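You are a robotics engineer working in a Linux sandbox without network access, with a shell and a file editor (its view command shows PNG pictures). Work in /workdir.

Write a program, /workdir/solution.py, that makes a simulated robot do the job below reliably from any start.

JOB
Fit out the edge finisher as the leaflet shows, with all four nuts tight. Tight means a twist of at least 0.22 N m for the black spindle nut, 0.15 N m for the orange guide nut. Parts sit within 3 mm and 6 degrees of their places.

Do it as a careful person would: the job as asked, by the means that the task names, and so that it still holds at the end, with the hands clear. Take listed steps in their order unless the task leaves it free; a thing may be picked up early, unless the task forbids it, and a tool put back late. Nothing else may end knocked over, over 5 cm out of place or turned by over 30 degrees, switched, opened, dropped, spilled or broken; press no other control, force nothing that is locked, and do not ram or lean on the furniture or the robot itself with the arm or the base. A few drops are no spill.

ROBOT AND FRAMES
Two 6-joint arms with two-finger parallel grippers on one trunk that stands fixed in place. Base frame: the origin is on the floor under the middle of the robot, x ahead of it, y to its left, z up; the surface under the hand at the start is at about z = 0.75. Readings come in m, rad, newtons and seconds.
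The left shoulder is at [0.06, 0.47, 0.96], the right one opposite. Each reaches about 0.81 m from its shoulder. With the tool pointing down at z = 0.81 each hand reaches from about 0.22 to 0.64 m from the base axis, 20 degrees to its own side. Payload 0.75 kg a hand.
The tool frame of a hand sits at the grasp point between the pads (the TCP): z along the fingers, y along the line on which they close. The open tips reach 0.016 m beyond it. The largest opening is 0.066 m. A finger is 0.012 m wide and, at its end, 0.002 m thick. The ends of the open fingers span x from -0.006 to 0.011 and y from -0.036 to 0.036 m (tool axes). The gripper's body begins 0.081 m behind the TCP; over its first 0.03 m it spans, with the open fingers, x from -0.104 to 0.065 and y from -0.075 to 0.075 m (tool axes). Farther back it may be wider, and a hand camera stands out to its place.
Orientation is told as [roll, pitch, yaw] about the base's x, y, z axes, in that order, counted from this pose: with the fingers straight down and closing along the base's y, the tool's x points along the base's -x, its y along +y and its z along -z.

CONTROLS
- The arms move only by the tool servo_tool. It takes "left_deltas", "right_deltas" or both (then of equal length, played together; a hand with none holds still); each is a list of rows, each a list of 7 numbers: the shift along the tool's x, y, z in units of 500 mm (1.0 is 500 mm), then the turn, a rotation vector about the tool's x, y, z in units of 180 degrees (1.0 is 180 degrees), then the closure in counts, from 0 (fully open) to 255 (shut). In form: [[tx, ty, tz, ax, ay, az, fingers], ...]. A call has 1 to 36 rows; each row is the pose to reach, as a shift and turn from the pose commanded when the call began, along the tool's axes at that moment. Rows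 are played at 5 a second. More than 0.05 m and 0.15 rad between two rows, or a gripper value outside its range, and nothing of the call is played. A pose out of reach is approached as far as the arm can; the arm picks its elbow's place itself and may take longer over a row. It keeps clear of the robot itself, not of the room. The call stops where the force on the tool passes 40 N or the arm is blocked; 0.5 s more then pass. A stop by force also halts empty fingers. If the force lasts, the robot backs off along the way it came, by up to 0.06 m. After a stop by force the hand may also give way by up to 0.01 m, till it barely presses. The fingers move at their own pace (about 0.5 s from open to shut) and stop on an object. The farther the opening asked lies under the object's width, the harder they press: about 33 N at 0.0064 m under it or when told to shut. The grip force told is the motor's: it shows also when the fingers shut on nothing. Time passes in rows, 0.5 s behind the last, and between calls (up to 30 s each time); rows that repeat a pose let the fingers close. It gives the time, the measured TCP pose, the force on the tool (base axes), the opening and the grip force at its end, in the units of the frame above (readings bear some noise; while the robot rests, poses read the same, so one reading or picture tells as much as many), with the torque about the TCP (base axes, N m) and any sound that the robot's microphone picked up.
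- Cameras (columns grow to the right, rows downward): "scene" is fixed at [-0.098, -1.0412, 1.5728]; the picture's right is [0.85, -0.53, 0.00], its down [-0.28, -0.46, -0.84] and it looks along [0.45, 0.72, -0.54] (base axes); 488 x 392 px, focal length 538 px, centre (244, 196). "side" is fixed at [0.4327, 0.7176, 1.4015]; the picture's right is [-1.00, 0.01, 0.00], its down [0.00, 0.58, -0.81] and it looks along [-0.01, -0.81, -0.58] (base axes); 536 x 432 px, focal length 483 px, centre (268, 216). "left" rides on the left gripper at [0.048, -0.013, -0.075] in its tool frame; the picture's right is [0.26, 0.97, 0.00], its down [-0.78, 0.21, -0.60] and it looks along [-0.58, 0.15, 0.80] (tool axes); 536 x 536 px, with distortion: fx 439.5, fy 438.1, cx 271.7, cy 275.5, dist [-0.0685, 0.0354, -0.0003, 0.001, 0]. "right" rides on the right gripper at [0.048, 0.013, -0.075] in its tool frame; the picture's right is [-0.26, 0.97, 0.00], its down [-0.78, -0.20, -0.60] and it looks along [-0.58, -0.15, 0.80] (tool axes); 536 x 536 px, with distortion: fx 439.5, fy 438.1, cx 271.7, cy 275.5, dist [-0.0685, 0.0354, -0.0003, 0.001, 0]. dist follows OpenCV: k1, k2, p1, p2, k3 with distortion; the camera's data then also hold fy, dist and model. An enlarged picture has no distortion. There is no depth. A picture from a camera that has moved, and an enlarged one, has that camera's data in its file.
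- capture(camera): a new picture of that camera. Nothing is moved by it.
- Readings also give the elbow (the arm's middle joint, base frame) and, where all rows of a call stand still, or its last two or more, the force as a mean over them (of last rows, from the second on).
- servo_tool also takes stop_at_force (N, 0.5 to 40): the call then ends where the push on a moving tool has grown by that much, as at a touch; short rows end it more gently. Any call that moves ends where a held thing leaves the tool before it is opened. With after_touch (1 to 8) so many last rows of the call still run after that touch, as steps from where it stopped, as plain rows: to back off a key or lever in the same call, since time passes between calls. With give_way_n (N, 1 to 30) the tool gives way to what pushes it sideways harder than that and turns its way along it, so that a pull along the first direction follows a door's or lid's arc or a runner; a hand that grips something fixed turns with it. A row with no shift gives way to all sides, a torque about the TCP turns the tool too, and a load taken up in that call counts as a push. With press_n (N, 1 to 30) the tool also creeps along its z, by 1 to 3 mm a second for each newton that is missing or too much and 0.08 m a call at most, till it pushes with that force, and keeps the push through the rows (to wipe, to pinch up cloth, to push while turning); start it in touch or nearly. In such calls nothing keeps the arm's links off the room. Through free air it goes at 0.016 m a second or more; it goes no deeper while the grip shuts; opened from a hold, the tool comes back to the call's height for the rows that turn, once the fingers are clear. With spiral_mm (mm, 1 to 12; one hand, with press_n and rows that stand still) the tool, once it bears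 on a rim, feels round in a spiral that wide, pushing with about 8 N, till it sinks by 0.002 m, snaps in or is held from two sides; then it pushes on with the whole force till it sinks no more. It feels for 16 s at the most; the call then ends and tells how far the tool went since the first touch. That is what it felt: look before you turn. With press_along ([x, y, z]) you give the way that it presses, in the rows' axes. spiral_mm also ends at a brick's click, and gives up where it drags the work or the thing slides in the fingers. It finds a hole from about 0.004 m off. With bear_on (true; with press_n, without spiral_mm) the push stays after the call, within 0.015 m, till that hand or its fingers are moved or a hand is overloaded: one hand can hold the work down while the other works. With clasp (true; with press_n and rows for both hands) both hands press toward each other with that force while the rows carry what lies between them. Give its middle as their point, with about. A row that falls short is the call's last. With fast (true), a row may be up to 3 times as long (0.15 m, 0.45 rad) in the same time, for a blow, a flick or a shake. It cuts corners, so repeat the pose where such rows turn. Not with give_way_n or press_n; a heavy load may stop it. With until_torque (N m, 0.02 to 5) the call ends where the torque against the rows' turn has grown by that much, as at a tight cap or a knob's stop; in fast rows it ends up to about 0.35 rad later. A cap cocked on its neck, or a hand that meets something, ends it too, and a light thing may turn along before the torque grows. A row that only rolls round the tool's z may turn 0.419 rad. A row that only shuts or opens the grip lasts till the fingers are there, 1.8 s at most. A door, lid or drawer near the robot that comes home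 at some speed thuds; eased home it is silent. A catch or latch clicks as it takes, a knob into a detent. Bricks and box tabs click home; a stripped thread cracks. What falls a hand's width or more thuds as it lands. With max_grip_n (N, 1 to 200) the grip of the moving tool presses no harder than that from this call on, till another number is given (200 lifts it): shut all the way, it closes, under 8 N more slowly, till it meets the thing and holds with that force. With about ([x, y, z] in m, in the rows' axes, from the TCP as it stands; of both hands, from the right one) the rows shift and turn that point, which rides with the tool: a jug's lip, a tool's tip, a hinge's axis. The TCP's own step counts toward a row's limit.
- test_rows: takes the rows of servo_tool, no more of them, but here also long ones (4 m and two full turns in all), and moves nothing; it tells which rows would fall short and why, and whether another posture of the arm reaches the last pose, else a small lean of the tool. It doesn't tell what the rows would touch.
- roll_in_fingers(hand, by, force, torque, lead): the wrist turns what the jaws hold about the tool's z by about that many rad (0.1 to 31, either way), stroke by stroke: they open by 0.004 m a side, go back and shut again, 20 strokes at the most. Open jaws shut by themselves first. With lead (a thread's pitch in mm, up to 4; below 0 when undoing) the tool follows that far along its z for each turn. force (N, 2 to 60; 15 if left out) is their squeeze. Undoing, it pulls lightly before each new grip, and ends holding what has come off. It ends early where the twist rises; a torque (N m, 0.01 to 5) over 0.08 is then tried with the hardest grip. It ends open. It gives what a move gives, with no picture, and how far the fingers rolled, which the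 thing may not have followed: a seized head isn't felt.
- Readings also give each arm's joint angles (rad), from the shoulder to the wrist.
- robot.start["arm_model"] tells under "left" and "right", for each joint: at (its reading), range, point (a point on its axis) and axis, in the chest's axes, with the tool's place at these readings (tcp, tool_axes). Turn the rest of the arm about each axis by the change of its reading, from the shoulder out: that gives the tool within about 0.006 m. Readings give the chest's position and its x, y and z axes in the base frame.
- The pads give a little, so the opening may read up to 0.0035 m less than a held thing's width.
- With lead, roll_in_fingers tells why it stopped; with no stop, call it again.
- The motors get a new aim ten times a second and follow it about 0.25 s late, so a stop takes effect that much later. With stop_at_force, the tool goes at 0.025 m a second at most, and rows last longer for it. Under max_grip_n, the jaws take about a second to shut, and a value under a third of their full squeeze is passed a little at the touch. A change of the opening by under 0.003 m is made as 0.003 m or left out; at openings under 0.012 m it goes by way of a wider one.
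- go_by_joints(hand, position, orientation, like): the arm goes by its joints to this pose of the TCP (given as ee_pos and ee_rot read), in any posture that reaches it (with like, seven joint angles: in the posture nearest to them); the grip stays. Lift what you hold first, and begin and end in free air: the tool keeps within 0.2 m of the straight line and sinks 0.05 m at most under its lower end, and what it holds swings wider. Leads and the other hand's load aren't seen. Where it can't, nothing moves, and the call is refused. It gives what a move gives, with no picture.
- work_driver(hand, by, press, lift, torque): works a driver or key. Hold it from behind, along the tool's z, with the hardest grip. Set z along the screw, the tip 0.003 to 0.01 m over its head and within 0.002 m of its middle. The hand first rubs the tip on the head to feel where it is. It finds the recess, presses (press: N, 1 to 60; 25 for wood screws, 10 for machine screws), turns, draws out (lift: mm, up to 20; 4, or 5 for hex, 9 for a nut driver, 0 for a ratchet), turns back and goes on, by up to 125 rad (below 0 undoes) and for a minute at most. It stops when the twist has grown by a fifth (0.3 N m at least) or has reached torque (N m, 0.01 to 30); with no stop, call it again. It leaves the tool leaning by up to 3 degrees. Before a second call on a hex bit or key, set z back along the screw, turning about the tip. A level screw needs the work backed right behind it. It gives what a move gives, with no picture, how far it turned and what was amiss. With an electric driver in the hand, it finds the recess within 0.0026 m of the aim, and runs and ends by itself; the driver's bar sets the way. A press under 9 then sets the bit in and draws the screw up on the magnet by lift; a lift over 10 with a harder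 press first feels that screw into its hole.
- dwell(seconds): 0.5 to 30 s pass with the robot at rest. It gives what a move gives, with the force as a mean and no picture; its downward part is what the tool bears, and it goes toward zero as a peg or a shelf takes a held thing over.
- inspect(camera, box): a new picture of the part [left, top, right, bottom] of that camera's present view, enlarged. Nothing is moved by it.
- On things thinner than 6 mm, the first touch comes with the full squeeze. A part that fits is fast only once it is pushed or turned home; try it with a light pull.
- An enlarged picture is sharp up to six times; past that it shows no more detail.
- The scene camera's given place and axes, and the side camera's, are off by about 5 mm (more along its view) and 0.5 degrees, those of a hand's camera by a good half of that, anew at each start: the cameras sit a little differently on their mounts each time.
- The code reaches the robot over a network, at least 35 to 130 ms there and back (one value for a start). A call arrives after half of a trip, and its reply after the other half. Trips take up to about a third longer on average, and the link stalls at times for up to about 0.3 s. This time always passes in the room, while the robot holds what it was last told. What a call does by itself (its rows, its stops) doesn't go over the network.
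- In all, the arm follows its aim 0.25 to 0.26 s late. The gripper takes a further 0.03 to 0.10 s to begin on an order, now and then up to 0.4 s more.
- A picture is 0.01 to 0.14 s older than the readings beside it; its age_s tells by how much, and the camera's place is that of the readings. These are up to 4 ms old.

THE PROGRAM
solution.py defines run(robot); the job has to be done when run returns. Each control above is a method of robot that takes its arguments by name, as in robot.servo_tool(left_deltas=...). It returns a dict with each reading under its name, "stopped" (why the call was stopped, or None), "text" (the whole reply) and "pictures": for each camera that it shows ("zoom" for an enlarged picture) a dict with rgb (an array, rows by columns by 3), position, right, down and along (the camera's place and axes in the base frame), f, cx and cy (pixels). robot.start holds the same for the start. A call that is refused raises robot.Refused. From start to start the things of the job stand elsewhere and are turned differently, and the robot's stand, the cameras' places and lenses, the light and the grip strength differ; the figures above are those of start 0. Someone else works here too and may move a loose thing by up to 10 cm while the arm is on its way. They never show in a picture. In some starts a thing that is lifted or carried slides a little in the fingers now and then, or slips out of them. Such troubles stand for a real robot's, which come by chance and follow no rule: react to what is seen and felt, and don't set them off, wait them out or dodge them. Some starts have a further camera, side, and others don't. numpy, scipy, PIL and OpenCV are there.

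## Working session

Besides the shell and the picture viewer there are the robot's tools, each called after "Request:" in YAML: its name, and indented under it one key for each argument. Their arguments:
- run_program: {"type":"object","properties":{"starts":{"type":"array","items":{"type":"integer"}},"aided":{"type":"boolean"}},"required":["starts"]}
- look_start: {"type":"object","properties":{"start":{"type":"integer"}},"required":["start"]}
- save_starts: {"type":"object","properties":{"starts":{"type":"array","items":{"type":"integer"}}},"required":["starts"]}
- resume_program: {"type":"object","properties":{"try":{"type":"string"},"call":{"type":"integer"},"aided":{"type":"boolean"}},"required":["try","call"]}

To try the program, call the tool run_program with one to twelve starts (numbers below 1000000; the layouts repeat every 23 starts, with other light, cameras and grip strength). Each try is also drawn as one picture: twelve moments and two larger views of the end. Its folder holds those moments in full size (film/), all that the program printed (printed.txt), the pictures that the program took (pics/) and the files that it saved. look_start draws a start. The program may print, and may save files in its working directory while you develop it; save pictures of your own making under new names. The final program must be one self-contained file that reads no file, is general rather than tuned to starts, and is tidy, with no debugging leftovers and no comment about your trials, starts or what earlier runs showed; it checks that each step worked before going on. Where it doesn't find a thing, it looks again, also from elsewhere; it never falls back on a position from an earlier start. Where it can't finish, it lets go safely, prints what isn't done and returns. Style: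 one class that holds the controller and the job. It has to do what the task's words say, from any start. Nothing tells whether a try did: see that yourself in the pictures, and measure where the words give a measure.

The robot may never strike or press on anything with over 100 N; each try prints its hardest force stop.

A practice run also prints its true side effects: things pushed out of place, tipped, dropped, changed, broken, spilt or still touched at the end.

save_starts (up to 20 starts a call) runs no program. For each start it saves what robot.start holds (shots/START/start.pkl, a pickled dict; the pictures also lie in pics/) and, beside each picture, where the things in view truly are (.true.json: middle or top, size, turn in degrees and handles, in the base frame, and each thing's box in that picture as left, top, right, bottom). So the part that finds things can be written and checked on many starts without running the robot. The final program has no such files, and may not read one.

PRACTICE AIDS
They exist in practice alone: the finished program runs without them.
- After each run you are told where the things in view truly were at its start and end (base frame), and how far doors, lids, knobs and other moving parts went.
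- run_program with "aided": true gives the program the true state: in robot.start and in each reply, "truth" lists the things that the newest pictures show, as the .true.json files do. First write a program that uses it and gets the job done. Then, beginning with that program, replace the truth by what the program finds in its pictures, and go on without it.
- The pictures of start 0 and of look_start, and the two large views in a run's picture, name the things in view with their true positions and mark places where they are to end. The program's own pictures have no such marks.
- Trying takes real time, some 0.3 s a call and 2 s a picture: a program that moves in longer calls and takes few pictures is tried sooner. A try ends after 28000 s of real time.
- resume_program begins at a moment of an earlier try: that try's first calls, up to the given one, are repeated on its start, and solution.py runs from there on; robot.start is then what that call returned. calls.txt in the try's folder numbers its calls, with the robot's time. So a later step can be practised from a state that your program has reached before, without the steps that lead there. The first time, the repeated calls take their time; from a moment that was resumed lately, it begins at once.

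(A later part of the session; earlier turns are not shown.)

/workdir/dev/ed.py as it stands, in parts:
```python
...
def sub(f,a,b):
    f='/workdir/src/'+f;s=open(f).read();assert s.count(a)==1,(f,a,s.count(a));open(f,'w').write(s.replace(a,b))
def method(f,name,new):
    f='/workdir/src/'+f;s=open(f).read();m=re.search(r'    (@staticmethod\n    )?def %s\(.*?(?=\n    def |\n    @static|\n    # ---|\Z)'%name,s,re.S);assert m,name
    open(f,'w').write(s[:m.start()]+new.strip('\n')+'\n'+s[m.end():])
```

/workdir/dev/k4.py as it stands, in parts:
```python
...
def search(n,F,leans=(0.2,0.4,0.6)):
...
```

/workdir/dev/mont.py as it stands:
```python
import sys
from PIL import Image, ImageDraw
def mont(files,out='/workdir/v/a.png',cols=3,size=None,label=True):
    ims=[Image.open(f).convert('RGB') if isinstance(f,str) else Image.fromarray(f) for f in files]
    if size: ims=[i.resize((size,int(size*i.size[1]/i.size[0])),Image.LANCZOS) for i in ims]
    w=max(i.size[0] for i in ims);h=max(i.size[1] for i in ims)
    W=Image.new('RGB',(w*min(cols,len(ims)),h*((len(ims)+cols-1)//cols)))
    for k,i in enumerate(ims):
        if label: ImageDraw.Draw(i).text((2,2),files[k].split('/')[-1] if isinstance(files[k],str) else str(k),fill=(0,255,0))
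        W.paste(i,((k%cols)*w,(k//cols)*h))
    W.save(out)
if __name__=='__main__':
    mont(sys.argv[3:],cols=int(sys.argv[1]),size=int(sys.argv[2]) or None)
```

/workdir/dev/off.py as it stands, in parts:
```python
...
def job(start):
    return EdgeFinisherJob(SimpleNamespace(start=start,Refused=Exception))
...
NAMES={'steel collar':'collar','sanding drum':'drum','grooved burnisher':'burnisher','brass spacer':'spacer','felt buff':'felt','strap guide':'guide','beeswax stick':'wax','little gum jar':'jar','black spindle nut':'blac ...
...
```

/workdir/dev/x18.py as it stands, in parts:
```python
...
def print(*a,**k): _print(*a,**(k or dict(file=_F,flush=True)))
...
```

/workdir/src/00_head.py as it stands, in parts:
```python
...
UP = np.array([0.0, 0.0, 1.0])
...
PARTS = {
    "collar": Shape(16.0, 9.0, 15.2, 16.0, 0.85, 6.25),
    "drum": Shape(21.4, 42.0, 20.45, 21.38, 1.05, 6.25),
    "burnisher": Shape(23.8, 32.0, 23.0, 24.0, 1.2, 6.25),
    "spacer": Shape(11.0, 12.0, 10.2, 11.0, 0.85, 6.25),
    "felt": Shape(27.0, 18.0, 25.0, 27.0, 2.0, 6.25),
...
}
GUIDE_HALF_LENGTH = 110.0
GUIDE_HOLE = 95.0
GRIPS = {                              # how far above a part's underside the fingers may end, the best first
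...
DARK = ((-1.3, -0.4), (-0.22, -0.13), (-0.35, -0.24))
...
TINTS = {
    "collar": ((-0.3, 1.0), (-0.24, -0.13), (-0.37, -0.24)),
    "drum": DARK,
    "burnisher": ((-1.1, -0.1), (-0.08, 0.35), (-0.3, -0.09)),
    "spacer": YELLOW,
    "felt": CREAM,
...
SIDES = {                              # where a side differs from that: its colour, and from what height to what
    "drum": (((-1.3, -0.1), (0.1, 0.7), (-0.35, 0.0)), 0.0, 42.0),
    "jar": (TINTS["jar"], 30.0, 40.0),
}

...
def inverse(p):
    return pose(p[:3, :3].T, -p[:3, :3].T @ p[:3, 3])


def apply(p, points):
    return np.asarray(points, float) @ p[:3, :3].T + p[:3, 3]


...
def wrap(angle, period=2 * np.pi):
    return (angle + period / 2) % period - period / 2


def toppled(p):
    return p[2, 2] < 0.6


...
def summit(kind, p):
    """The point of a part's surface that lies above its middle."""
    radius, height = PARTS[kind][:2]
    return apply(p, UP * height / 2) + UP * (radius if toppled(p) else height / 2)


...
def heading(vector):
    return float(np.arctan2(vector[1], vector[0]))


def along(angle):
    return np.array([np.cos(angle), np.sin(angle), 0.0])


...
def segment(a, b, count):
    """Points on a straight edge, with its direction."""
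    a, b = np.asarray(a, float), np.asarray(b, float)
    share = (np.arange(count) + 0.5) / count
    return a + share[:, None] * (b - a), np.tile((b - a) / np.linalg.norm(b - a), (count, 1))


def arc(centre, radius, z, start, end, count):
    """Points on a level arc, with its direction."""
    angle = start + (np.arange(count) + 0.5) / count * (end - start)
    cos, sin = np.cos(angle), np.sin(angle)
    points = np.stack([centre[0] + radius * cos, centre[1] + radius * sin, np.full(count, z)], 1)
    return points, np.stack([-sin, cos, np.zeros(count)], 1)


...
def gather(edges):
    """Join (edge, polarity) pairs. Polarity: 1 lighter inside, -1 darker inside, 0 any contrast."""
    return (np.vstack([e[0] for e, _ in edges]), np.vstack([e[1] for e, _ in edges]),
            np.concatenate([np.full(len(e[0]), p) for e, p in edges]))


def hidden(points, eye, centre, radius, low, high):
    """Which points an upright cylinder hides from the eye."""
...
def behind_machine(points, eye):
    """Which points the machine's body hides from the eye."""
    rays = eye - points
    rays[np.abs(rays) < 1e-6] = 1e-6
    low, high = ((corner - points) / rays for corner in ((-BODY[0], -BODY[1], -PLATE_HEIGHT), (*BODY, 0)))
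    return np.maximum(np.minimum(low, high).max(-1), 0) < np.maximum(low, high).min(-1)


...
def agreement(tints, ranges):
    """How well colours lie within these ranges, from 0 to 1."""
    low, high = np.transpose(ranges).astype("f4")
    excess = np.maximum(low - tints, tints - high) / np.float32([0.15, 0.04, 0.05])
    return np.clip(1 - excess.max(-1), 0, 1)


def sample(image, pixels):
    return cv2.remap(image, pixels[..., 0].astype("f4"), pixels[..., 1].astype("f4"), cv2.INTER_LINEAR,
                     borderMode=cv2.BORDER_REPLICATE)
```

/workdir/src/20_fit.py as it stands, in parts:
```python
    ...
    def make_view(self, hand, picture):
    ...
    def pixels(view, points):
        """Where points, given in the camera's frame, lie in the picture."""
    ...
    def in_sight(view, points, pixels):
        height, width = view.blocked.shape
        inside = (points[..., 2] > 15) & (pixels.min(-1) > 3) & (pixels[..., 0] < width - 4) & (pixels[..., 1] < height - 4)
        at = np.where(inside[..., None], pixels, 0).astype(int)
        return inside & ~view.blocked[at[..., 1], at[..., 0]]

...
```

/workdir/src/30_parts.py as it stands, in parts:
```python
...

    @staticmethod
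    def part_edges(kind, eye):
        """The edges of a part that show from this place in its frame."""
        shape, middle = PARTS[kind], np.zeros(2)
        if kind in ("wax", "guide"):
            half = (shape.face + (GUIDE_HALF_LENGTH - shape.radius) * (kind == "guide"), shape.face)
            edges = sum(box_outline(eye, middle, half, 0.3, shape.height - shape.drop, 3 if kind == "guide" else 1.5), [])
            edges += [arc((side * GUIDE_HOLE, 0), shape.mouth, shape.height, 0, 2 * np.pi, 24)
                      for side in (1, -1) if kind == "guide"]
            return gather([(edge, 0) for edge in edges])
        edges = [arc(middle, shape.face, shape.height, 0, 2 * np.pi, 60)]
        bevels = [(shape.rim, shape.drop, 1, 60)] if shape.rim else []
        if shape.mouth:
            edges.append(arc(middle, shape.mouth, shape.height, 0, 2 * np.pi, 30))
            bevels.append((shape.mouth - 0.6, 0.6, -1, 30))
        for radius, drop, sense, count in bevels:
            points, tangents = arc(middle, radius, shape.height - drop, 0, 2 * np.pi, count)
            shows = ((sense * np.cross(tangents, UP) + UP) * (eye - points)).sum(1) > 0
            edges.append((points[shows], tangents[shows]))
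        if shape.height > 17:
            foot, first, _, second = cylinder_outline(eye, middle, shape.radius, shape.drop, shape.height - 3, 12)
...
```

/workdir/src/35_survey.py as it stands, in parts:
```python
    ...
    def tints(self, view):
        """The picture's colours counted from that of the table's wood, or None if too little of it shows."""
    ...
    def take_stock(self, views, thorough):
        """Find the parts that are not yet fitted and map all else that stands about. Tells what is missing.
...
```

```bash
cd /workdir; for d in runs/056_start*; do grep -E "^\[\(" $d/o.txt | cut -c1-1200; grep SAVED $d/o.txt; done; cat dev/hook.py 2>/dev/null | head -120; ls dev
```

```text
[('sanding drum', [0.59, -0.239, 0.771], -26.0, 90), ('grooved burnisher', [0.573, -0.302, 0.774], -7.0, 90), ('brass spacer', [0.504, -0.256, 0.761], 165.0, 90), ('felt buff', [0.3, 0.101, 0.776], 9.0, 90), ('beeswax stick', [0.366, 0.188, 0.76], 164.0, 90), ('little gum jar', [0.51, 0.106, 0.767], -76.0, 90), ('orange guide nut', [0.396, -0.285, 0.762], -16.0, 90)]
SAVED mid.pkl at call 332
SAVED mid0.pkl at call 463
[('sanding drum', [0.424, 0.249, 0.771], -163.0, 90), ('brass spacer', [0.591, -0.246, 0.761], 1.0, 90), ('felt buff', [0.386, -0.227, 0.776], -149.0, 90), ('black spindle nut', [0.562, 0.285, 0.767], 129.0, 90)]
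SAVED mid.pkl at call 233
SAVED mid0.pkl at call 364
[('sanding drum', [0.386, 0.257, 0.771], 158.0, 90), ('grooved burnisher', [0.577, -0.225, 0.774], 35.0, 90), ('brass spacer', [0.499, 0.268, 0.761], 136.0, 90), ('orange guide nut', [0.422, -0.255, 0.763], 53.0, 90)]
SAVED mid.pkl at call 227
SAVED mid0.pkl at call 358

import pickle, time, traceback
class Rec:
    def __init__(s,robot):
        s._r=robot; s.start=robot.start; s.Refused=robot.Refused; s.log=[('start',{},robot.start)]; s.truth=robot.start.get('truth')
    def __getattr__(s,n):
        def f(**kw):
            r=getattr(s._r,n)(**kw)
            if r.get('pictures') and 'truth' in r: s.truth=r['truth']
            s.log.append((n,kw,{k:v for k,v in r.items() if k not in ('pictures','truth')})); return r
        return f
_F=open('o.txt','w')
np.set_printoptions(linewidth=200,suppress=True,precision=2)
def P(*a): print(*a,file=_F,flush=True)
BASE=0;RESUME=None;RESUME0='/workdir/runs/022_start4/log.pkl'
def run(robot):
    rec=Rec(robot)
    if RESUME:
        job=EdgeFinisherJob.__new__(EdgeFinisherJob);job.__dict__.update(pickle.load(open(RESUME,'rb')));job.robot=rec
        job.reading=robot.start if 'left_ee_pos' in robot.start else job.reading
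        for h,a in job.arm.items():
            a.troubles=[]
            if not hasattr(a,'aim'):
                q=job.read_angles(h);sag,band=job.friction(a,q);a.lead=np.clip((a.lag-sag)/band,-1,1);a.aim=job.aim_for(a,q,a.lead);a.reviews=0
        rec.start=pickle.load(open(RESUME0,'rb'))[0][2];rec.truth=rec.start.get('truth')
    else: job=EdgeFinisherJob(rec)
    try: experiment(job,rec)
    except Exception: P(traceback.format_exc())
    if ERR: P('follow errors mean',np.mean(ERR,0)[:3],'sd',np.std(ERR,0)[:3],len(ERR))
    if OVT: P('overtravel',np.percentile(OVT,[50,90,99,100],axis=0).T.round(1).tolist())
    pickle.dump(rec.log,open('log.pkl','wb'))
    pickle.dump({k:v for k,v in job.__dict__.items() if k!='robot' and not callable(v)},open('state.pkl','wb'))
NAMES={'steel collar':'collar','sanding drum':'drum','grooved burnisher':'burnisher','brass spacer':'spacer','felt buff':'felt','strap guide':'guide','beeswax stick':'wax','little gum jar':'jar','black spindle nut':'black nut','orange guide nut':'orange nut'}
def setup(j,hands=HANDS):
    for h in HANDS: j.park(h)
    j.find_machine();P('machine',j.machine[:3,3])
    for h in hands: j.learn_arm(h)
    P('machine',j.machine[:3,3],[round(s.misfit) for s in j.sightings])
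def T0(rec,kind,near=None):
    c=[t for t in rec.start['truth'] if NAMES.get(t['name'])==kind]
    if near is not None: c.sort(key=lambda t:np.linalg.norm(np.array(t['centre'][:2])*1000-near))
    return np.array([c[0]['centre'][0]*1000,c[0]['centre'][1]*1000,TABLE])
def ST(j,h,tag=''):
    r=j.reading;t=j.tip_pose(h)
    P(tag,'#%d'%(len(j.robot.log)-1),'tip',t[:3,3],'F',r[h+'_ft_force'],'T',r[h+'_torque'],'w %.1f'%j.opening(h),'g',r[h+'_grasp_force'],r.get('stopped') or '',r.get('sound') or '')
def TR(rec,kind,near):
    c=[t for t in rec.truth if NAMES.get(t['name'])==kind]
    c.sort(key=lambda t:np.linalg.norm(np.array(t['centre'][:2])*1000-near[:2]))
    return (c[0]['centre'],c[0]['yaw'],c[0]['tilt']) if c else None
def overlay(j,view,rel,edges,name,scale=2):
    pts,tan,pol=edges(inverse(rel)[:3,3]);seen,px,n=j.project_edges(view,rel,pts,tan);ok=j.in_sight(view,seen,px)
    im=cv2.resize(view.rgb.astype('u1'),None,fx=scale,fy=scale,interpolation=cv2.INTER_CUBIC)
    for p in px[ok]: cv2.circle(im,tuple(((p+.5)*scale).astype(int).tolist()),1,(0,255,0),-1)
    if name: cv2.imwrite(name,im[...,::-1])
    return im
def SAVE(j,name='mid.pkl'):
    pickle.dump({k:v for k,v in j.__dict__.items() if k!='robot'},open(name,'wb'));P('SAVED',name,'at call',BASE+len(j.robot.log)-1)
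def TZ(j,h):
    return float(np.array(j.reading[h+'_torque'])@j.read_tool(h)[:3,2])
def tilt(p): return np.degrees(p[:2,2])
def trace(j):
    """log the main calls"""
    C=EdgeFinisherJob
    def wrapm(name,after):
        f=getattr(C,name)
        def g(s,*a,**k):
            n=len(s.robot.log);r=f(s,*a,**k);after(s,r,len(s.robot.log)-n,*a,**k);return r
        setattr(C,name,g)
    lean=lambda g:np.arctan2(g[0,2],-g[2,2])
    N=lambda s:'#%d'%(BASE+len(s.robot.log)-1)
    wrapm('plan',lambda s,p,n,kind,*a:P(N(s),'PLAN',kind,p.source.hand,'lean %.2f z %.1f'%(lean(p.source.grasp),p.source.grasp[2,3]),'from',p.source.place[:2,3].round(),'yaw %.2f w %.0f c %.1f'%(heading(p.source.place[:,0]),p.source.width,p.source.cost),'to',p.goal.place[:3,3].round(),'yaw %.2f c %.1f'%(heading(p.goal.place[:,0]),p.goal.cost),'' if p.final else 'RELAY'))
    wrapm('plan_strokes',lambda s,w,n,*a:P(N(s),'STROKES',w.hand,'lean %.1f'%lean(w.grasp),w.yaws[[0,-1]]))
    fp=C.fit_part
    def fit_part(s,view,kind,guess,*a,**k):
        f=fp(s,view,kind,guess,*a,**k);s.lastfit=(view,f);return f
    C.fit_part=fit_part
    def meas(s,r,n,h,kind,guess,*a):
        import sys
        who=sys._getframe(2).f_code.co_name;d=difference(guess,r[0]);view,f=s.lastfit;s.lastfit=None;f.pose=inverse(view.camera)@r[0]
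        m=inverse(s.machine)@r[0]
        P(N(s),'  ',who,'d',d[:3].round(1),np.degrees(d[3:]).round(1),'share %.2f'%r[1],'at',m[:3,3].round(1),'tilt',tilt(m).round(1),'w %.1f'%s.opening(h),TR(s.robot,kind,r[0][:3,3]) if s.robot.truth else '')
        if PICS and r[1]<.6: pickle.dump((view.picture,view.hand,view.camera,s.opening(h),s.machine,kind,inverse(view.camera)@guess,a,f.pose),open('m_%04d.pkl'%(BASE+len(s.robot.log)-1),'wb'))
        if PICS: overlay(s,view,f.pose,lambda e:(s.side_edges if toppled(m) else s.part_edges)(kind,e),'o_%04d.jpg'%(BASE+len(s.robot.log)-1),1)
    wrapm('measure',meas)
    wrapm('sight_machine',lambda s,m,n,h:P(N(s),'   sight',(apply(m,s.held_place(h)[:3,3])-apply(s.machine,s.held_place(h)[:3,3])).round(2),np.degrees(difference(s.machine,m)[3:]).round(2)))
    F=lambda s,h:np.round(s.reading[h+'_ft_force']).tolist()
    wrapm('sink',lambda s,r,n,h,*a,**k:P(N(s),'   sink left %.1f in %d'%(r,n),'F',F(s,h),s.held_place(h)[:3,3].round(1) if s.arm[h].held else ''))
    se=C.settle
    def settle(s,h,*a,**k):
        n=len(s.robot.log);o=s.overtravel(h);r=se(s,h,*a,**k);n=len(s.robot.log)-n;o2=s.overtravel(h);OVT.append((np.linalg.norm(o),np.linalg.norm(o2-o)))
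        if n>13 or VERB or np.linalg.norm(o2-o)>8: P(N(s),'   settle',r.round(1),'in',n,'overtravel',o.round(1),o2.round(1))
        return r
    C.settle=settle
    lg=C.let_go
    def let_go(s,h,w):
        P(N(s),'   let go at',s.held_place(h)[:3,3].round(1),'tilt',tilt(s.held_place(h)).round(1),'F',F(s,h));return lg(s,h,w)
    C.let_go=let_go
    cl=C.call
    def call(s,name,**k):
        r=cl(s,name,**k)
        for key in r:
            if 'out of reach' in key: P(N(s),'   !! short',r[key])
        if r.get('stopped') or r.get('sound'): P(N(s),'   !!',r.get('stopped'),r.get('sound'))
        if name=='servo_tool':
            for h in HANDS:
                if np.linalg.norm(r[h+'_ft_force'])>27: P(N(s),'   !! force',h,r[h+'_ft_force'])
        return r
    C.call=call
    fo=C.follow
    def follow(s,h,*a,**k):
        import sys
        who=sys._getframe(1).f_code.co_name;r=fo(s,h,*a,**k)
        e=(s.tip_pose(h)-s.within_reach(s.arm[h],a[0][-1]))[:3,3];ERR.append((*e,s.read_angles(h)[2],k.get('free',True)))
        if np.abs(e).max()>6 and not r: P(N(s),'   follow off',who,e.round(1),'q2 %.2f'%s.read_angles(h)[2])
        if who in('stroke','start_thread'): P(N(s),'     ',who,'Tz %.2f'%TZ(s,h),'T',s.reading[h+'_torque'],'F',F(s,h),'yaw %.2f'%heading(-s.tip_pose(h)[:,0]),'w %.1f'%s.opening(h))
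        return r
    C.follow=follow
    wrapm('take_stock',lambda s,r,n,v,**k:P(N(s),'STOCK missing',r,[(p.kind,summit(p.kind,p.place)[:2].round(),round(heading(p.place[:,2]),2)) for p in s.loose if toppled(p.place)],'weakest',[(p.kind,round(float(p.score),2)) for p in sorted(s.loose,key=lambda p:p.score)[:3]]))
    def wrapr(name):
        rs=getattr(C,name)
a1.pkl
a1.py
a2.pkl
a2.py
a3.py
a4.py
a5.py
a6.py
a7.py
a8.py
base.py
chk.py
closeups.py
coarse.py
cover.py
d1.py
d2.py
d3.py
d4.py
dump.py
e1.py
e2.py
e3.py
e4.py
e5.py
e6.py
e7.py
e8.py
e_tmp.py
ed.py
g1.py
g2.py
g3.py
gd1.py
gd2.py
gd3.py
gd4.py
hook.py
k1.py
k2.py
k3.py
k4.py
k5.py
k6.py
k7.py
lag.py
lag2.py
lag3.py
lag4.py
lag5.py
lag6.py
m1.py
m2.py
m3.py
m4.py
mk.sh
mont.py
mpose.pkl
off.py
p1.py
p2.py
p3.py
p4.py
p5.py
p6.py
p7.py
plot.py
polar.py
q1.py
r1.py
res.sh
shape.py
shape2.py
st.py
st2.py
sw.py
sw2.py
t1.py
t2.py
t3.py
t4.py
t5.py
t6.py
t7.py
tp1.py
tri.py
trk.py
verdict.py
x1.py
x10.py
x11.py
x12.py
x13.py
x14.py
x15.py
x16.py
x17.py
x18.py
x2.py
x3.py
x4.py
x5.py
x6.py
x7.py
x8.py
x9.py
xlib.py
```

```bash
cd /workdir; ls runs/056_start0/film; ls runs/056_start0/pics | tail -30 | tr '\n' ' '
```

```text
00_0s.png
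01_30s.png
02_66s.png
03_93s.png
04_118s.png
05_150s.png
06_235s.png
07_297s.png
08_373s.png
09_466s.png
10_639s.png
11_740s.png
465_right.json 465_right.png 470_left.json 470_left.png 473_left.json 473_left.png 476_left.json 476_left.png 479_left.json 479_left.png 482_left.json 482_left.png 485_left.json 485_left.png 488_left.json 488_left.png 492_right.json 492_right.png 495_right.json 495_right.png 499_right.json 499_right.png 502_right.json 502_right.png 505_right.json 505_right.png 508_right.json 508_right.png 511_right.json 511_right.png 
```

```bash
cd /workdir; cat > dev/tp2.py <<'EOF'
from off import *
def load(name):
    d=f'/workdir/runs/{name}/';L=pickle.load(open(d+'log.pkl','rb'));j=job(L[0][2]);st=pickle.load(open(d+'mid.pkl','rb'))
    for h,a in st.pop('arm').items(): j.arm[h].__dict__.update(a.__dict__)
    j.__dict__.update(st)
    vs=[]
    for o in pickle.load(open(d+'views.pkl','rb')):
        v=j.make_view(o.hand,o.picture);v.hand,v.tool,v.angles,v.camera,v.blocked=o.hand,o.tool,o.angles,o.camera,o.blocked;vs.append(v)
    T=[eval(l) for l in open(d+'o.txt') if l.startswith('[(')][0]
    T=[(NAMES[n],apply(inverse(j.machine),np.array(c)*1000),np.radians(y)) for n,c,y,t in T]
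    return j,vs,T,[p for p in j.loose]
RUNS=['056_start0','056_start4','056_start7']
if __name__=='__main__':
    ims=[]
    for name in RUNS:
        j,vs,T,parts=load(name)
        for kind,c,y in T:
            near=min(parts,key=lambda p:np.linalg.norm(summit(p.kind,p.place)[:2]-c[:2]))
            print(name,kind,c.round(1),near.kind,summit(near.kind,near.place).round(1),round(heading(near.place[:,2]),2),round(y,2))
            g=[]
            for v in vs:
                s=apply(inverse(v.camera)@j.machine,c)[None];px=j.pixels(v,s)
                if j.in_sight(v,s,px)[0] and not behind_machine(c[None].copy(),(inverse(j.machine)@v.camera)[:3,3])[0] and (px>40).all() and (px<496).all(): g.append((np.linalg.norm(s),v,px[0]))
            g.sort(key=lambda a:a[0])
            for d,v,px in g[:1]+g[3:4]:
                ims.append(cv2.resize(cv2.getRectSubPix(v.rgb.astype('u1'),(90,90),tuple(map(float,px))),None,fx=2,fy=2,interpolation=cv2.INTER_CUBIC))
    while len(ims)%8: ims.append(ims[0]*0)
    cv2.imwrite('/workdir/v/a.png',np.vstack([np.hstack(ims[i:i+8]) for i in range(0,len(ims),8)])[...,::-1])
EOF
cd dev; python3 tp2.py
```

```text
056_start0 drum [ 143.7 -151.1  -31. ] drum [ 145.3 -148.9   -9.2] -1.91 -0.45
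056_start0 burnisher [ 126.2 -214.   -28. ] burnisher [ 124.4 -212.3   -4.4] -1.67 -0.12
056_start0 spacer [  57.6 -167.4  -41. ] spacer [  59.7 -166.6  -30. ] -1.84 2.88
056_start0 felt [-143.2  191.5  -26. ] felt [-144.7  191.5    2. ] -1.42 0.16
056_start0 wax [-76.4 277.9 -42. ] wax [-78.1 279.3 -32. ] -1.84 2.86
056_start0 jar [ 66.9 194.6 -35. ] jar [ 65.4 199.6 -19. ] -2.89 -1.33
056_start0 orange nut [ -50.7 -195.4  -40. ] orange nut [ -58.3 -191.1  -27. ] -1.83 -0.28
056_start4 drum [-17.6 237.5 -30.9] drum [-17.9 239.4  -9.2] 1.86 -2.84
056_start4 spacer [ 144.  -259.2  -40.9] spacer [ 144.3 -258.7  -30. ] -1.57 0.02
056_start4 felt [ -60.7 -238.   -25.9] felt [ -59.  -236.1    2. ] -1.02 -2.6
056_start4 black nut [120.7 272.  -34.9] black nut [117.2 279.3 -18. ] -2.39 2.25
056_start7 drum [-61.3 196.1 -30.9] drum [-57.6 194.9  -9.2] 1.17 2.76
056_start7 burnisher [ 132.6 -284.8  -27.9] burnisher [ 129.  -286.7   -4.4] 2.19 0.61
056_start7 spacer [ 51.7 207.8 -40.9] spacer [ 50.3 209.7 -30. ] 0.8 2.37
056_start7 orange nut [ -22.2 -315.7  -38.9] orange nut [ -23.2 -317.5  -27. ] 2.42 0.93
```

View /workdir/v/a.png

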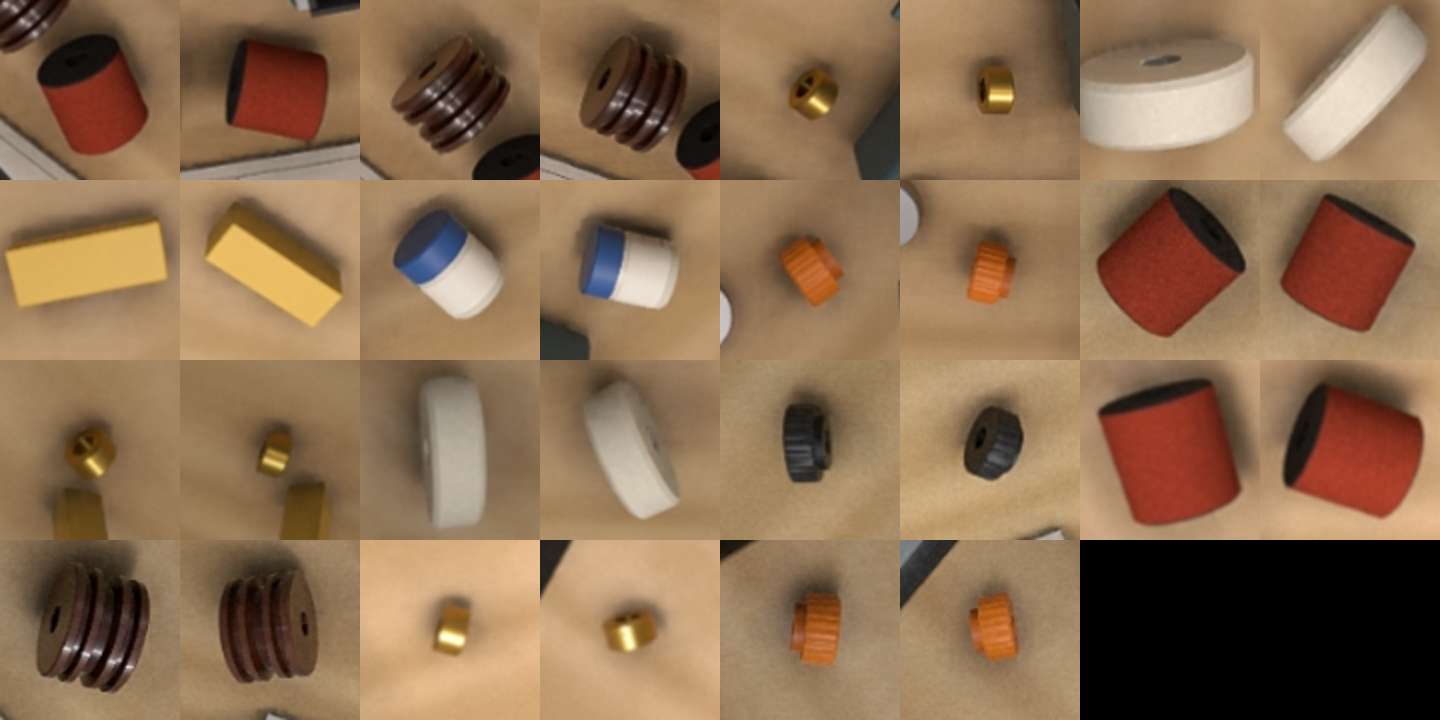

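```bash
cd /workdir; cat > dev/tp3.py <<'EOF'
from tp2 import *
for name in RUNS:
    j,vs,T,parts=load(name)
    pics=[(v,t) for v in vs if (t:=j.tints(v)) is not None]
    for kind,c,y in T:
        r,H=PARTS[kind][:2];ax=along(y-np.pi/2);side=np.cross(UP,ax)
        near=min(parts,key=lambda p:np.linalg.norm(summit(p.kind,p.place)[:2]-c[:2]))
        if ax@near.place[:3,2]<0: ax=-ax
        lo,hi=(-H/2+2,H/2-2) if kind!='jar' else (10,18)
        if 'nut' in kind: lo=-2
        pts=np.array([c+ax*a+side*b*r+UP*r*np.sqrt(1-b*b) for a in np.linspace(lo,hi,6) for b in np.linspace(-.5,.5,6)])
        cs=[]
        for v,t in pics:
            s=apply(inverse(v.camera)@j.machine,pts);px=j.pixels(v,s)
            if j.in_sight(v,s,px).all() and not behind_machine(pts.copy(),(inverse(j.machine)@v.camera)[:3,3]).any(): cs.append(sample(t.astype('f4'),px[None])[0])
        cs=np.vstack(cs);tint=SIDES.get(kind,(TINTS[kind],))[0]
        print(name[-6:],kind,len(cs),np.percentile(cs,[10,50,90],axis=0).T.round(2).tolist(),'agree %.2f'%agreement(cs,tint).mean())
EOF
cd dev; python3 tp3.py
```

```text
start0 drum 612 [[-1.21, -0.69, -0.54], [0.19, 0.71, 0.73], [-0.15, 0.05, 0.07]] agree 0.30
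start0 burnisher 684 [[-1.36, -0.88, -0.31], [-0.02, 0.11, 0.28], [-0.25, -0.12, 0.0]] agree 0.55
start0 spacer 504 [[-0.72, -0.38, 0.19], [-0.05, 0.05, 0.12], [0.19, 0.43, 0.56]] agree 0.77
start0 felt 792 [[0.3, 0.38, 0.45], [-0.15, -0.14, -0.13], [-0.22, -0.2, -0.19]] agree 0.98
start0 wax 720 [[0.06, 0.12, 0.15], [0.0, 0.01, 0.02], [0.27, 0.32, 0.43]] agree 1.00
start0 jar 684 [[-0.42, -0.3, -0.17], [-0.57, -0.49, -0.33], [-0.74, -0.69, -0.54]] agree 0.91
start0 orange nut 828 [[-0.34, -0.22, -0.11], [0.3, 0.37, 0.4], [0.31, 0.45, 0.63]] agree 0.98
start4 drum 684 [[-0.75, -0.66, -0.1], [0.05, 0.71, 0.74], [-0.05, 0.05, 0.08]] agree 0.16
start4 spacer 648 [[-0.59, -0.2, 0.1], [-0.01, 0.03, 0.09], [0.05, 0.32, 0.54]] agree 0.65
start4 felt 684 [[0.25, 0.4, 0.54], [-0.15, -0.14, -0.12], [-0.23, -0.21, -0.19]] agree 0.94
start4 black nut 648 [[-0.84, -0.54, 0.04], [-0.17, -0.08, -0.01], [-0.3, -0.16, -0.02]] agree 0.41
start7 drum 756 [[-0.8, -0.69, -0.48], [0.37, 0.71, 0.73], [-0.05, 0.04, 0.07]] agree 0.30
start7 burnisher 612 [[-1.43, -0.92, -0.33], [-0.1, 0.22, 0.46], [-0.29, -0.04, 0.15]] agree 0.29
start7 spacer 648 [[-0.57, -0.28, 0.16], [-0.11, 0.04, 0.1], [0.0, 0.34, 0.51]] agree 0.68
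start7 orange nut 720 [[-0.45, -0.33, -0.2], [0.07, 0.38, 0.42], [-0.18, 0.53, 0.76]] agree 0.81
```

```bash
cd /workdir; grep -H "slipped" runs/0[3-5]*/o.txt runs/0[3-5]*/printed.txt | cut -c1-150 | sort -u | head -40; cat dev/verdict.py
```

```text
"""paste-free check: reads printed.txt / o.txt of a run"""
import glob,sys,re,os
for d in sorted(glob.glob(f'/workdir/runs/{sys.argv[1]}_start*'),key=lambda d:int(d.split('start')[-1])):
    f=d+'/o.txt' if os.path.exists(d+'/o.txt') else d+'/printed.txt'
    L=[l.strip() for l in open(f) if re.search(r'Setback|Stopped|Trace|!!|fitted out|could not|Error',l)]
    print(d.split('start')[-1],'OK' if any('fitted out' in l for l in L) else 'FAIL',' | '.join(l.replace('Setback: ','')[:70] for l in L if 'fitted out' not in l))
```

```bash
cd /workdir; ls runs | tr '\n' ' ' | cut -c1-3000; echo; for r in 044 045 046 047 052 055; do python3 dev/verdict.py $r | grep -v "OK $"; done
```

```text
002_start0 003_start0 004_start0 005_start4 006_start4 007_start4 008_start4 009_start4 010_start4 010_start7 011_start4 012_start4 013_start4 014_start4 015_start4 016_start4 017_start4 018_start4 019_start4 020_start4 021_start4 022_start4 023_start4 024_start4 025_start4 026_start0 026_start1 026_start10 026_start11 026_start2 026_start3 026_start4 026_start5 026_start6 026_start7 026_start8 026_start9 027_start7 028_start4 029_start4 030_start4 031_start4 032_start1 032_start3 032_start9 033_start4 034_start4 035_start4 036_start4 037_start4 038_start0 038_start1 038_start10 038_start4 038_start6 038_start9 039_start10 039_start4 039_start6 040_start4 041_start0 041_start1 041_start10 041_start11 041_start2 041_start3 041_start5 041_start7 041_start8 041_start9 042_start9 043_start0 043_start1 043_start10 043_start11 043_start2 043_start7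 043_start8 043_start9 044_start0 044_start1 044_start10 044_start11 044_start2 044_start3 044_start5 044_start6 044_start7 044_start9 045_start0 046_start1 046_start10 046_start4 046_start5 046_start6 047_start12 047_start13 047_start14 047_start15 047_start16 047_start17 047_start18 047_start19 047_start20 047_start21 047_start22 048_start19 049_start13 050_start15 050_start16 050_start18 050_start19 050_start21 050_start8 051_start23 051_start24 051_start25 051_start26 051_start27 051_start28 051_start29 051_start30 051_start32 051_start33 051_start34 051_start42 052_start31 052_start35 052_start36 052_start37 052_start38 052_start39 052_start40 052_start41 052_start43 052_start44 052_start45 052_start56 053_start35 053_start40 054_start35 055_start57 055_start58 055_start59 055_start60 055_start61 055_start62 055_start63 055_start64 055_start65 055_start66 055_start67 055_start68 056_start0 056_start4 056_start7 

0 OK the collar is no longer where it was.
1 FAIL the right arm did not get where it was sent (out of reach). | the right arm did not get where it was sent (out of reach). | the right arm did not get where it was sent (out of reach). | the right arm did not get where it was sent (out of reach). | the right arm did not get where it was sent (out of reach). | the right arm did not get where it was sent (out of reach). | Stopped: the collar could not be fitted to the short spindle. | The hands could not be cleared: the right arm did not get where it was
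2 OK the felt does not sit at its place on the long spindle. | the felt does not sit at its place on the long spindle. | the felt does not sit at its place on the long spindle. | #1234    !! stopped in row 4 (right hand): the held thing left the too | the right arm did not get where it was sent (stopped in row 4 (right h | #1411    !! force left [17.9, -20.4, -0.3]
3 OK #764    !! force left [20.1, -18.3, -1.8] | #781    !! force left [20.0, -20.0, -0.3] | #782    !! force left [20.3, -19.3, 1.2] | #785    !! force left [21.2, -21.0, 0.3] | #786    !! force left [19.6, -19.8, -0.9] | #789    !! force left [20.8, -19.3, 0.1] | #791    !! force left [22.1, -20.3, -0.1]
5 FAIL the felt does not sit at its place on the long spindle. | #690    !! force left [23.2, -18.4, -0.4] | the orange nut does not show on its thread. | #1079    !! force left [10.5, -7.9, 23.7] | #1080    !! force left [9.7, -6.5, 25.9] | #1081    !! force left [11.6, -9.1, 25.3] | #1082    !! force left [12.0, -9.1, 26.7] | #1084    !! force left [11.5, -5.4, 31.1] | #1085    !! force left [6.9, -3.6, 38.5] | #1086    !! stopped in row 2 (left hand): the force on the tool passed | #1103    !! force left [2.7, 1.3, 28.3] | #1104    !! force left [1.8, 1.3, 31.8] | #1105    !! force left [3.5, 2.1, 35.3] | #1106    !! force left [4.2, 2.5, 38.3] | #1107    !! stopped in row 2 (left hand): the force on the tool passed | #1114    !! force left [3.5, -0.6, 28.9] | #1115    !! force left [5.3, -0.8, 31.9] | #1116    !! force left [4.8, 1.5, 37.7] | #1117    !! stopped in row 2 (left hand): the force on the tool passed | #1126    !! force left [-10.0, 8.1, 24.6] | #1139    !! force left [8.9, -9.8, 23.6] | #1140    !! force left [9.0, -7.8, 29.7] | #1141    !! force left [9.1, -8.4, 33.4] | #1142    !! stopped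 in row 2 (left hand): the force on the tool passed | #1148    !! force left [1.1, -3.2, 26.9] | #1149    !! force left [4.3, -4.7, 28.0] | #1150    !! force left [3.0, -1.7, 29.0] | #1151    !! force left [3.0, -1.5, 29.5] | #1152    !! force left [4.6, -4.2, 30.7] | #1153    !! force left [7.0, -8.1, 31.3] | #1154    !! force left [7.4, -9.7, 32.4] | #1155    !! force left [2.7, -9.7, 37.1] | #1156    !! stopped in row 2 (left hand): the force on the tool passed | #1186    !! force left [0.0, -1.2, 28.3] | #1187    !! force left [-1.0, 1.0, 34.1] | #1188    !! force left [-0.2, 1.6, 39.0] | #1189    !! stopped in row 2 (left hand): the force on the tool passed | #1198    !! force left [-8.1, -4.7, 28.0] | #1199    !! force left [-9.4, -3.7, 30.0] | #1200    !! force left [-12.6, -0.8, 35.3] | #1201    !! force left [-10.6, -4.8, 34.6] | #1202    !! force left [-9.9, -3.9, 38.5] | #1203    !! stopped in row 1 (left hand): the force on the tool passed | #1233    !! force left [-14.1, 22.7, 13.7] | #1234    !! force left [-9.0, 20.6, 20.9] | #1239    !! force left [23.0, -14.4, 4.3] | #1240    !! force left [26.0, -18.2, 4.1] | #1241    !! force left [26.9, -20.3, 6.1] | #1242    !! force left [25.9, -22.8, 7.6] | #1243    !! force left [27.6, -26.4, 6.8] | #1244    !! force left [27.3, -26.4, 7.5] | #1245    !! stopped in row 2 (left hand): the force on the tool passed | #1256    !! force left [-21.3, 8.8, 17.7] | #1286    !! force left [-8.8, -2.9, 27.7] | #1287    !! force left [-8.4, -4.8, 29.1] | #1288    !! force left [-7.5, -4.8, 32.0] | #1289    !! force left [-6.8, -6.5, 33.9] | #1290    !! force left [-7.6, -6.3, 35.1] | #1291    !! force left [-8.2, -6.3, 37.4] | #1292    !! stopped in row 2 (left hand): the force on the tool passed | the left arm did not get where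 it was sent (out of reach). | there is no room to set the orange nut down. | there is no room to set the orange nut down. | there is no room to set the orange nut down. | there is no room to set the orange nut down. | Stopped: the orange nut could not be fitted to the left stud. | The hands could not be cleared: there is no room to set the orange nut
6 FAIL it does not show how the felt sits in the fingers. | it does not show how the felt sits in the fingers. | the fingers do not get down round the felt. | the right arm did not get where it was sent (out of reach). | the fingers do not get down round the felt. | the right arm did not get where it was sent (out of reach). | Stopped: the felt could not be fitted to the long spindle. | The hands could not be cleared: the right arm did not get where it was
7 OK the felt does not sit at its place on the long spindle. | the felt does not sit at its place on the long spindle. | the felt does not sit at its place on the long spindle.
10 FAIL the jar is no longer where it was. | the felt does not sit at its place on the long spindle. | the felt does not sit at its place on the long spindle. | the felt does not sit at its place on the long spindle. | the felt does not sit at its place on the long spindle. | the felt does not sit at its place on the long spindle. | the felt does not sit at its place on the long spindle. | Stopped: the felt could not be fitted to the long spindle.
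11 OK the felt does not sit at its place on the long spindle. | #946    !! force left [20.5, -19.3, 0.1] | #948    !! force left [20.1, -21.5, 0.4] | #950    !! force left [20.4, -22.0, 0.5] | #951    !! force left [18.3, -20.2, 0.2]
0 FAIL 
5 OK the collar is no longer where it was. | #1102    !! force left [-16.7, 17.6, 14.4] | #1105    !! force left [-19.2, 19.7, 12.0] | #1106    !! force left [-22.1, 21.5, 15.5] | #1107    !! force left [-21.9, 21.1, 19.3] | #1110    !! force left [-20.2, 19.5, 12.5] | #1112    !! force left [-19.0, 19.1, 20.8]
10 OK the collar is no longer where it was. | #615    !! stopped in row 5 (left hand): the held thing left the tool; | the left arm did not get where it was sent (stopped in row 5 (left han
12 OK #443    !! stopped in row 7 (right hand): the held thing left the tool | the right arm did not get where it was sent (stopped in row 7 (right h
13 FAIL #219    !! stopped in row 5 (left hand): the held thing left the tool; | the left arm did not get where it was sent (stopped in row 5 (left han | there is no room to take the collar to its place. | there is no room to take the collar to its place. | there is no room to take the collar to its place. | there is no room to take the collar to its place. | there is no room to take the collar to its place. | there is no room to take the collar to its place. | Stopped: the collar could not be fitted to the long spindle.
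14 OK #392    !! short row 3 (row 3: the arm would meet the robot's body; sh | the right arm did not get where it was sent (right hand out of reach,  | the collar is no longer where it was. | #1092    !! force left [-16.2, 19.1, 16.4] | #1093    !! force left [-18.7, 23.5, 20.1]
15 FAIL there is no room to take the spacer to its place. | there is no room to take the spacer to its place. | there is no room to take the spacer to its place. | there is no room to take the spacer to its place. | there is no room to take the spacer to its place. | there is no room to take the spacer to its place. | Stopped: the spacer could not be fitted to the long spindle.
16 FAIL there is no room to take the collar to its place. | there is no room to take the collar to its place. | there is no room to take the collar to its place. | there is no room to take the collar to its place. | there is no room to take the collar to its place. | there is no room to take the collar to its place. | Stopped: the collar could not be fitted to the long spindle.
17 OK the burnisher is no longer where it was. | the wax does not sit at its place on the square socket. | the wax does not sit at its place on the square socket.
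18 FAIL the collar is no longer where it was. | there is no room to take the collar to its place. | there is no room to take the collar to its place. | there is no room to take the collar to its place. | there is no room to take the collar to its place. | there is no room to take the collar to its place. | there is no room to take the collar to its place. | Stopped: the collar could not be fitted to the long spindle.
19 FAIL no drum is to be seen. | no drum is to be seen. | no drum is to be seen. | no drum is to be seen. | no drum is to be seen. | no drum is to be seen. | Stopped: the drum could not be fitted to the short spindle.
20 OK the jar is no longer where it was.
21 FAIL there is no room to take the spacer to its place. | there is no room to take the spacer to its place. | there is no room to take the spacer to its place. | there is no room to take the spacer to its place. | there is no room to take the spacer to its place. | there is no room to take the spacer to its place. | Stopped: the spacer could not be fitted to the long spindle.
35 FAIL the jar is no longer where it was. | there is no room to take the jar to where it is needed. | there is no room to take the jar to where it is needed. | there is no room to take the jar to where it is needed. | there is no room to take the jar to where it is needed. | there is no room to take the jar to where it is needed. | Stopped: the jar could not be fitted to the round socket.
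38 OK the collar is no longer where it was.
40 OK the guide does not sit at its place on the studs.
41 OK there is no room to take the collar to where it is needed.
43 OK the jar is no longer where it was.
44 OK the collar is no longer where it was.
45 OK the jar is no longer where it was.
57 FAIL 
58 OK #1201    !! force left [-19.1, 20.1, 5.1]
59 OK the black nut is no longer where it was.
61 FAIL #120    !! stopped in row 5 (right hand): the held thing left the tool | the right arm did not get where it was sent (stopped in row 5 (right h | #525    !! stopped in row 7 (right hand): the held thing left the tool | the right arm did not get where it was sent (stopped in row 7 (right h
62 OK the burnisher is no longer where it was.
63 FAIL the spacer is no longer where it was.
64 OK there is no room to take the collar to where it is needed.
65 OK #282    !! stopped in row 5 (right hand): the held thing left the tool | the right arm did not get where it was sent (stopped in row 5 (right h | #657    !! stopped in row 4 (right hand): the held thing left the tool | the right arm did not get where it was sent (stopped in row 4 (right h
66 OK the drum is no longer where it was.
67 OK the orange nut is no longer where it was.
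68 OK the collar is no longer where it was. | #577    !! stopped in row 11 (left hand): the held thing left the tool | the left arm did not get where it was sent (stopped in row 11 (left ha
```

```bash
cd /workdir; cat > dev/verdict.py <<'EOF'
"""reads printed.txt / o.txt of a run"""
import glob,sys,re,os
for d in sorted(glob.glob(f'/workdir/runs/{sys.argv[1]}_start*'),key=lambda d:int(d.split('start')[-1])):
    f=d+'/o.txt' if os.path.exists(d+'/o.txt') else d+'/printed.txt'
    if not os.path.exists(f): print(d,'none');continue
    A=open(f).read().splitlines();L=[];kind=''
    for l in A:
        m=re.search(r'PLAN (.*?) (left|right)',l)
        if m: kind=m[1]
        if re.search(r'Setback|Stopped|Trace|!! [^f]|could not|Error|RESCUE',l) and 'did not get where it was sent (stopped' not in l:
            l='DROP '+kind if 'held thing left' in l else l.replace('Setback: ','').strip().replace('is no longer where it was','moved')[:60]
            if l not in L or 'DROP' in l: L.append(l)
    F=[max(abs(float(x)) for x in re.findall(r'-?\d+\.\d+',l)) for l in A if '!! force' in l]
    print(d.split('start')[-1],'OK' if any('fitted out' in l for l in A) else 'FAIL',' | '.join(L)[:330],'F%.0f x%d'%(max(F),len(F)) if F else '')
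EOF
for f in runs/0[2-5]*/o.txt; do awk -v f=$f '/PLAN/{k=$3" "$4} /held thing left/{print f,$1,k}' $f; done
```

```text
runs/038_start4/o.txt #361 orange nut
runs/038_start4/o.txt #385 orange nut
runs/038_start4/o.txt #401 orange nut
runs/038_start4/o.txt #409 orange nut
runs/038_start4/o.txt #418 orange nut
runs/044_start2/o.txt #1234 guide studs
runs/044_start2/o.txt Setback: guide studs
runs/046_start10/o.txt #615 collar short
runs/046_start10/o.txt Setback: collar short
runs/047_start12/o.txt #443 spacer long
runs/047_start12/o.txt Setback: spacer long
runs/047_start13/o.txt #219 collar short
runs/047_start13/o.txt Setback: collar short
runs/050_start15/o.txt #1055 guide left
runs/050_start15/o.txt Setback: guide left
runs/050_start8/o.txt #567 spacer right
runs/050_start8/o.txt Setback: spacer right
runs/055_start61/o.txt #120 guide right
runs/055_start61/o.txt Setback: guide right
runs/055_start61/o.txt #525 burnisher right
runs/055_start61/o.txt Setback: burnisher right
runs/055_start65/o.txt #282 collar right
runs/055_start65/o.txt Setback: collar right
runs/055_start65/o.txt #657 collar right
runs/055_start65/o.txt Setback: collar right
runs/055_start68/o.txt #577 collar left
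runs/055_start68/o.txt Setback: collar left
```

```bash
cd /workdir/dev; cat ed.py; cat > e_tmp.py <<'EOF'
from ed import *
sub('00_head.py','''    "drum": (((-1.3, -0.1), (0.1, 0.7), (-0.35, 0.0)), 0.0, 42.0),
    "jar": (TINTS["jar"], 30.0, 40.0),
''','''    "drum": (((-1.2, -0.3), (0.5, 0.9), (-0.1, 0.2)), 0.0, 42.0),
    "burnisher": (((-1.7, -0.3), (-0.05, 0.45), (-0.3, 0.05)), 0.0, 32.0),
    "jar": (TINTS["jar"], 28.0, 40.0),
    "black nut": (DARK, 4.0, 16.0),
    "orange nut": (TINTS["orange nut"], 4.0, 16.0),
''')
sub('00_head.py','''GUIDE_HALF_LENGTH = 110.0
''','''NECKS = {"black nut": (10.0, 4.0), "orange nut": (7.0, 4.0)}       # the radius and height of a nut's narrow foot
GUIDE_HALF_LENGTH = 110.0
''')
method('30_parts.py','side_edges','''    @staticmethod
    def side_edges(kind, eye):
        """The same for a part that is seen from its side. It is taken for a prism, a nut for two."""
        shape, count = PARTS[kind], 4 if kind == "wax" else 36
        neck, shoulder = NECKS.get(kind, (0.0, 0.0))
        normals = [along(2 * np.pi * k / count) for k in range(count)]
        ends = [z for z, beyond in ((0.0, eye[2] < 0), (shape.height, eye[2] > shape.height)) if beyond]
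        edges = [arc((0, 0), shape.mouth, z, 0, 2 * np.pi, 12) for z in ends if shape.mouth]
        for radius, low, high in ((shape.radius, shoulder, shape.height), (neck, 0.0, shoulder))[:1 + bool(neck)]:
            facing = [normal @ eye > radius for normal in normals]
            for k, normal in enumerate(normals):
                a, b = ((radius - 0.2) * (normal + side * np.tan(np.pi / count) * np.cross(UP, normal)) for side in (-1, 1))
                edges += [segment(a + UP * z, b + UP * z, 36 // count)
                          for z, beyond in ((low, eye[2] < low), (high, eye[2] > high)) if facing[k] or beyond]
                if facing[k] != facing[k - 1] or (facing[k] and kind == "wax"):
                    edges.append(segment(a + UP * low, a + UP * high, max(int((high - low) / 2), 4)))
        points, tangents, polarity = gather([(edge, 0) for edge in edges])
        shows = ~hidden(points, eye, np.zeros(2), shape.radius - 1, shoulder + 0.1, shape.height - 0.1)
        return points[shows], tangents[shows], polarity[shows]
''')
EOF
python3 e_tmp.py; cat > tp4.py <<'EOF'
from tp2 import *
import sys
for name in sys.argv[1:] or RUNS:
    j,vs,T,parts=load(name)
    cf=j.confirm;log=[]
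    t=time.time();miss=j.take_stock(vs,True);print(name,'missing',miss,'%.0fs'%(time.time()-t))
    ims=[]
    for kind,c,y in T:
        near=min(parts,key=lambda p:np.linalg.norm(summit(p.kind,p.place)[:2]-c[:2]))
        f=min(j.loose,key=lambda p:np.linalg.norm(summit(p.kind,p.place)[:2]-c[:2]))
        print('  ',kind,'->',f.kind,'lying' if toppled(f.place) else 'UPRIGHT',(summit(f.kind,f.place)-c)[:2].round(1),'yaw err %.2f'%wrap(heading(f.place[:,2])-y+np.pi/2,np.pi),'dir',np.sign(f.place[:3,2]@near.place[:3,2]),'score %.2f'%f.score)
    print('   others',[(p.kind,summit(p.kind,p.place)[:2].round().tolist(),round(float(p.score),2)) for p in j.loose if min(np.linalg.norm(summit(p.kind,p.place)[:2]-summit(q.kind,q.place)[:2]) for q in parts)>12])
EOF
python3 tp4.py
```

```text
import re
def sub(f,a,b):
    f='/workdir/src/'+f;s=open(f).read();assert s.count(a)==1,(f,a,s.count(a));open(f,'w').write(s.replace(a,b))
def method(f,name,new):
    f='/workdir/src/'+f;s=open(f).read();m=re.search(r'    (@staticmethod\n    )?def %s\(.*?(?=\n    def |\n    @static|\n    # ---|\Z)'%name,s,re.S);assert m,name
    open(f,'w').write(s[:m.start()]+new.strip('\n')+'\n'+s[m.end():])
056_start0 missing [] 138s
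   drum -> drum lying [1.2 3.2] yaw err -0.01 dir -1.0 score 2.44
   burnisher -> drum lying [18.8 66. ] yaw err -0.34 dir -1.0 score 2.44
   spacer -> spacer UPRIGHT [1.8 1.6] yaw err -1.31 dir 0.0 score 1.55
   felt -> orange nut UPRIGHT [-18.7 104.6] yaw err 1.41 dir 0.0 score 2.65
   wax -> wax lying [-1.9  0.9] yaw err 0.00 dir -1.0 score 2.55
   jar -> jar lying [-1.7  1. ] yaw err 0.01 dir 1.0 score 2.16
   orange nut -> orange nut UPRIGHT [ 1.  -0.1] yaw err -1.29 dir 0.0 score 1.95
   others [('burnisher', [345.0, -315.0], 1.6), ('felt', [375.0, -245.0], 1.6)]
056_start4 missing [] 98s
   drum -> drum lying [-2.8  1.9] yaw err -0.00 dir 1.0 score 2.52
   spacer -> spacer lying [1.8 2.8] yaw err 0.01 dir -1.0 score 2.23
   felt -> felt lying [0.5 0.3] yaw err 0.07 dir -1.0 score 1.80
   black nut -> drum lying [-141.2  -32.6] yaw err 1.19 dir -1.0 score 2.52
   others [('jar', [-164.0, 177.0], 2.53), ('black nut', [-166.0, -425.0], 1.62)]
056_start7 missing [] 111s
   drum -> drum lying [1.3 0.2] yaw err -0.01 dir 1.0 score 2.47
   burnisher -> wax UPRIGHT [-47.8  57.3] yaw err 0.96 dir 0.0 score 2.55
   spacer -> spacer lying [-0.7  1.7] yaw err 0.01 dir 1.0 score 1.96
   orange nut -> orange nut lying [-0.9  1.2] yaw err -0.02 dir 1.0 score 2.24
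   others [('burnisher', [-86.0, -106.0], 1.45)]
```

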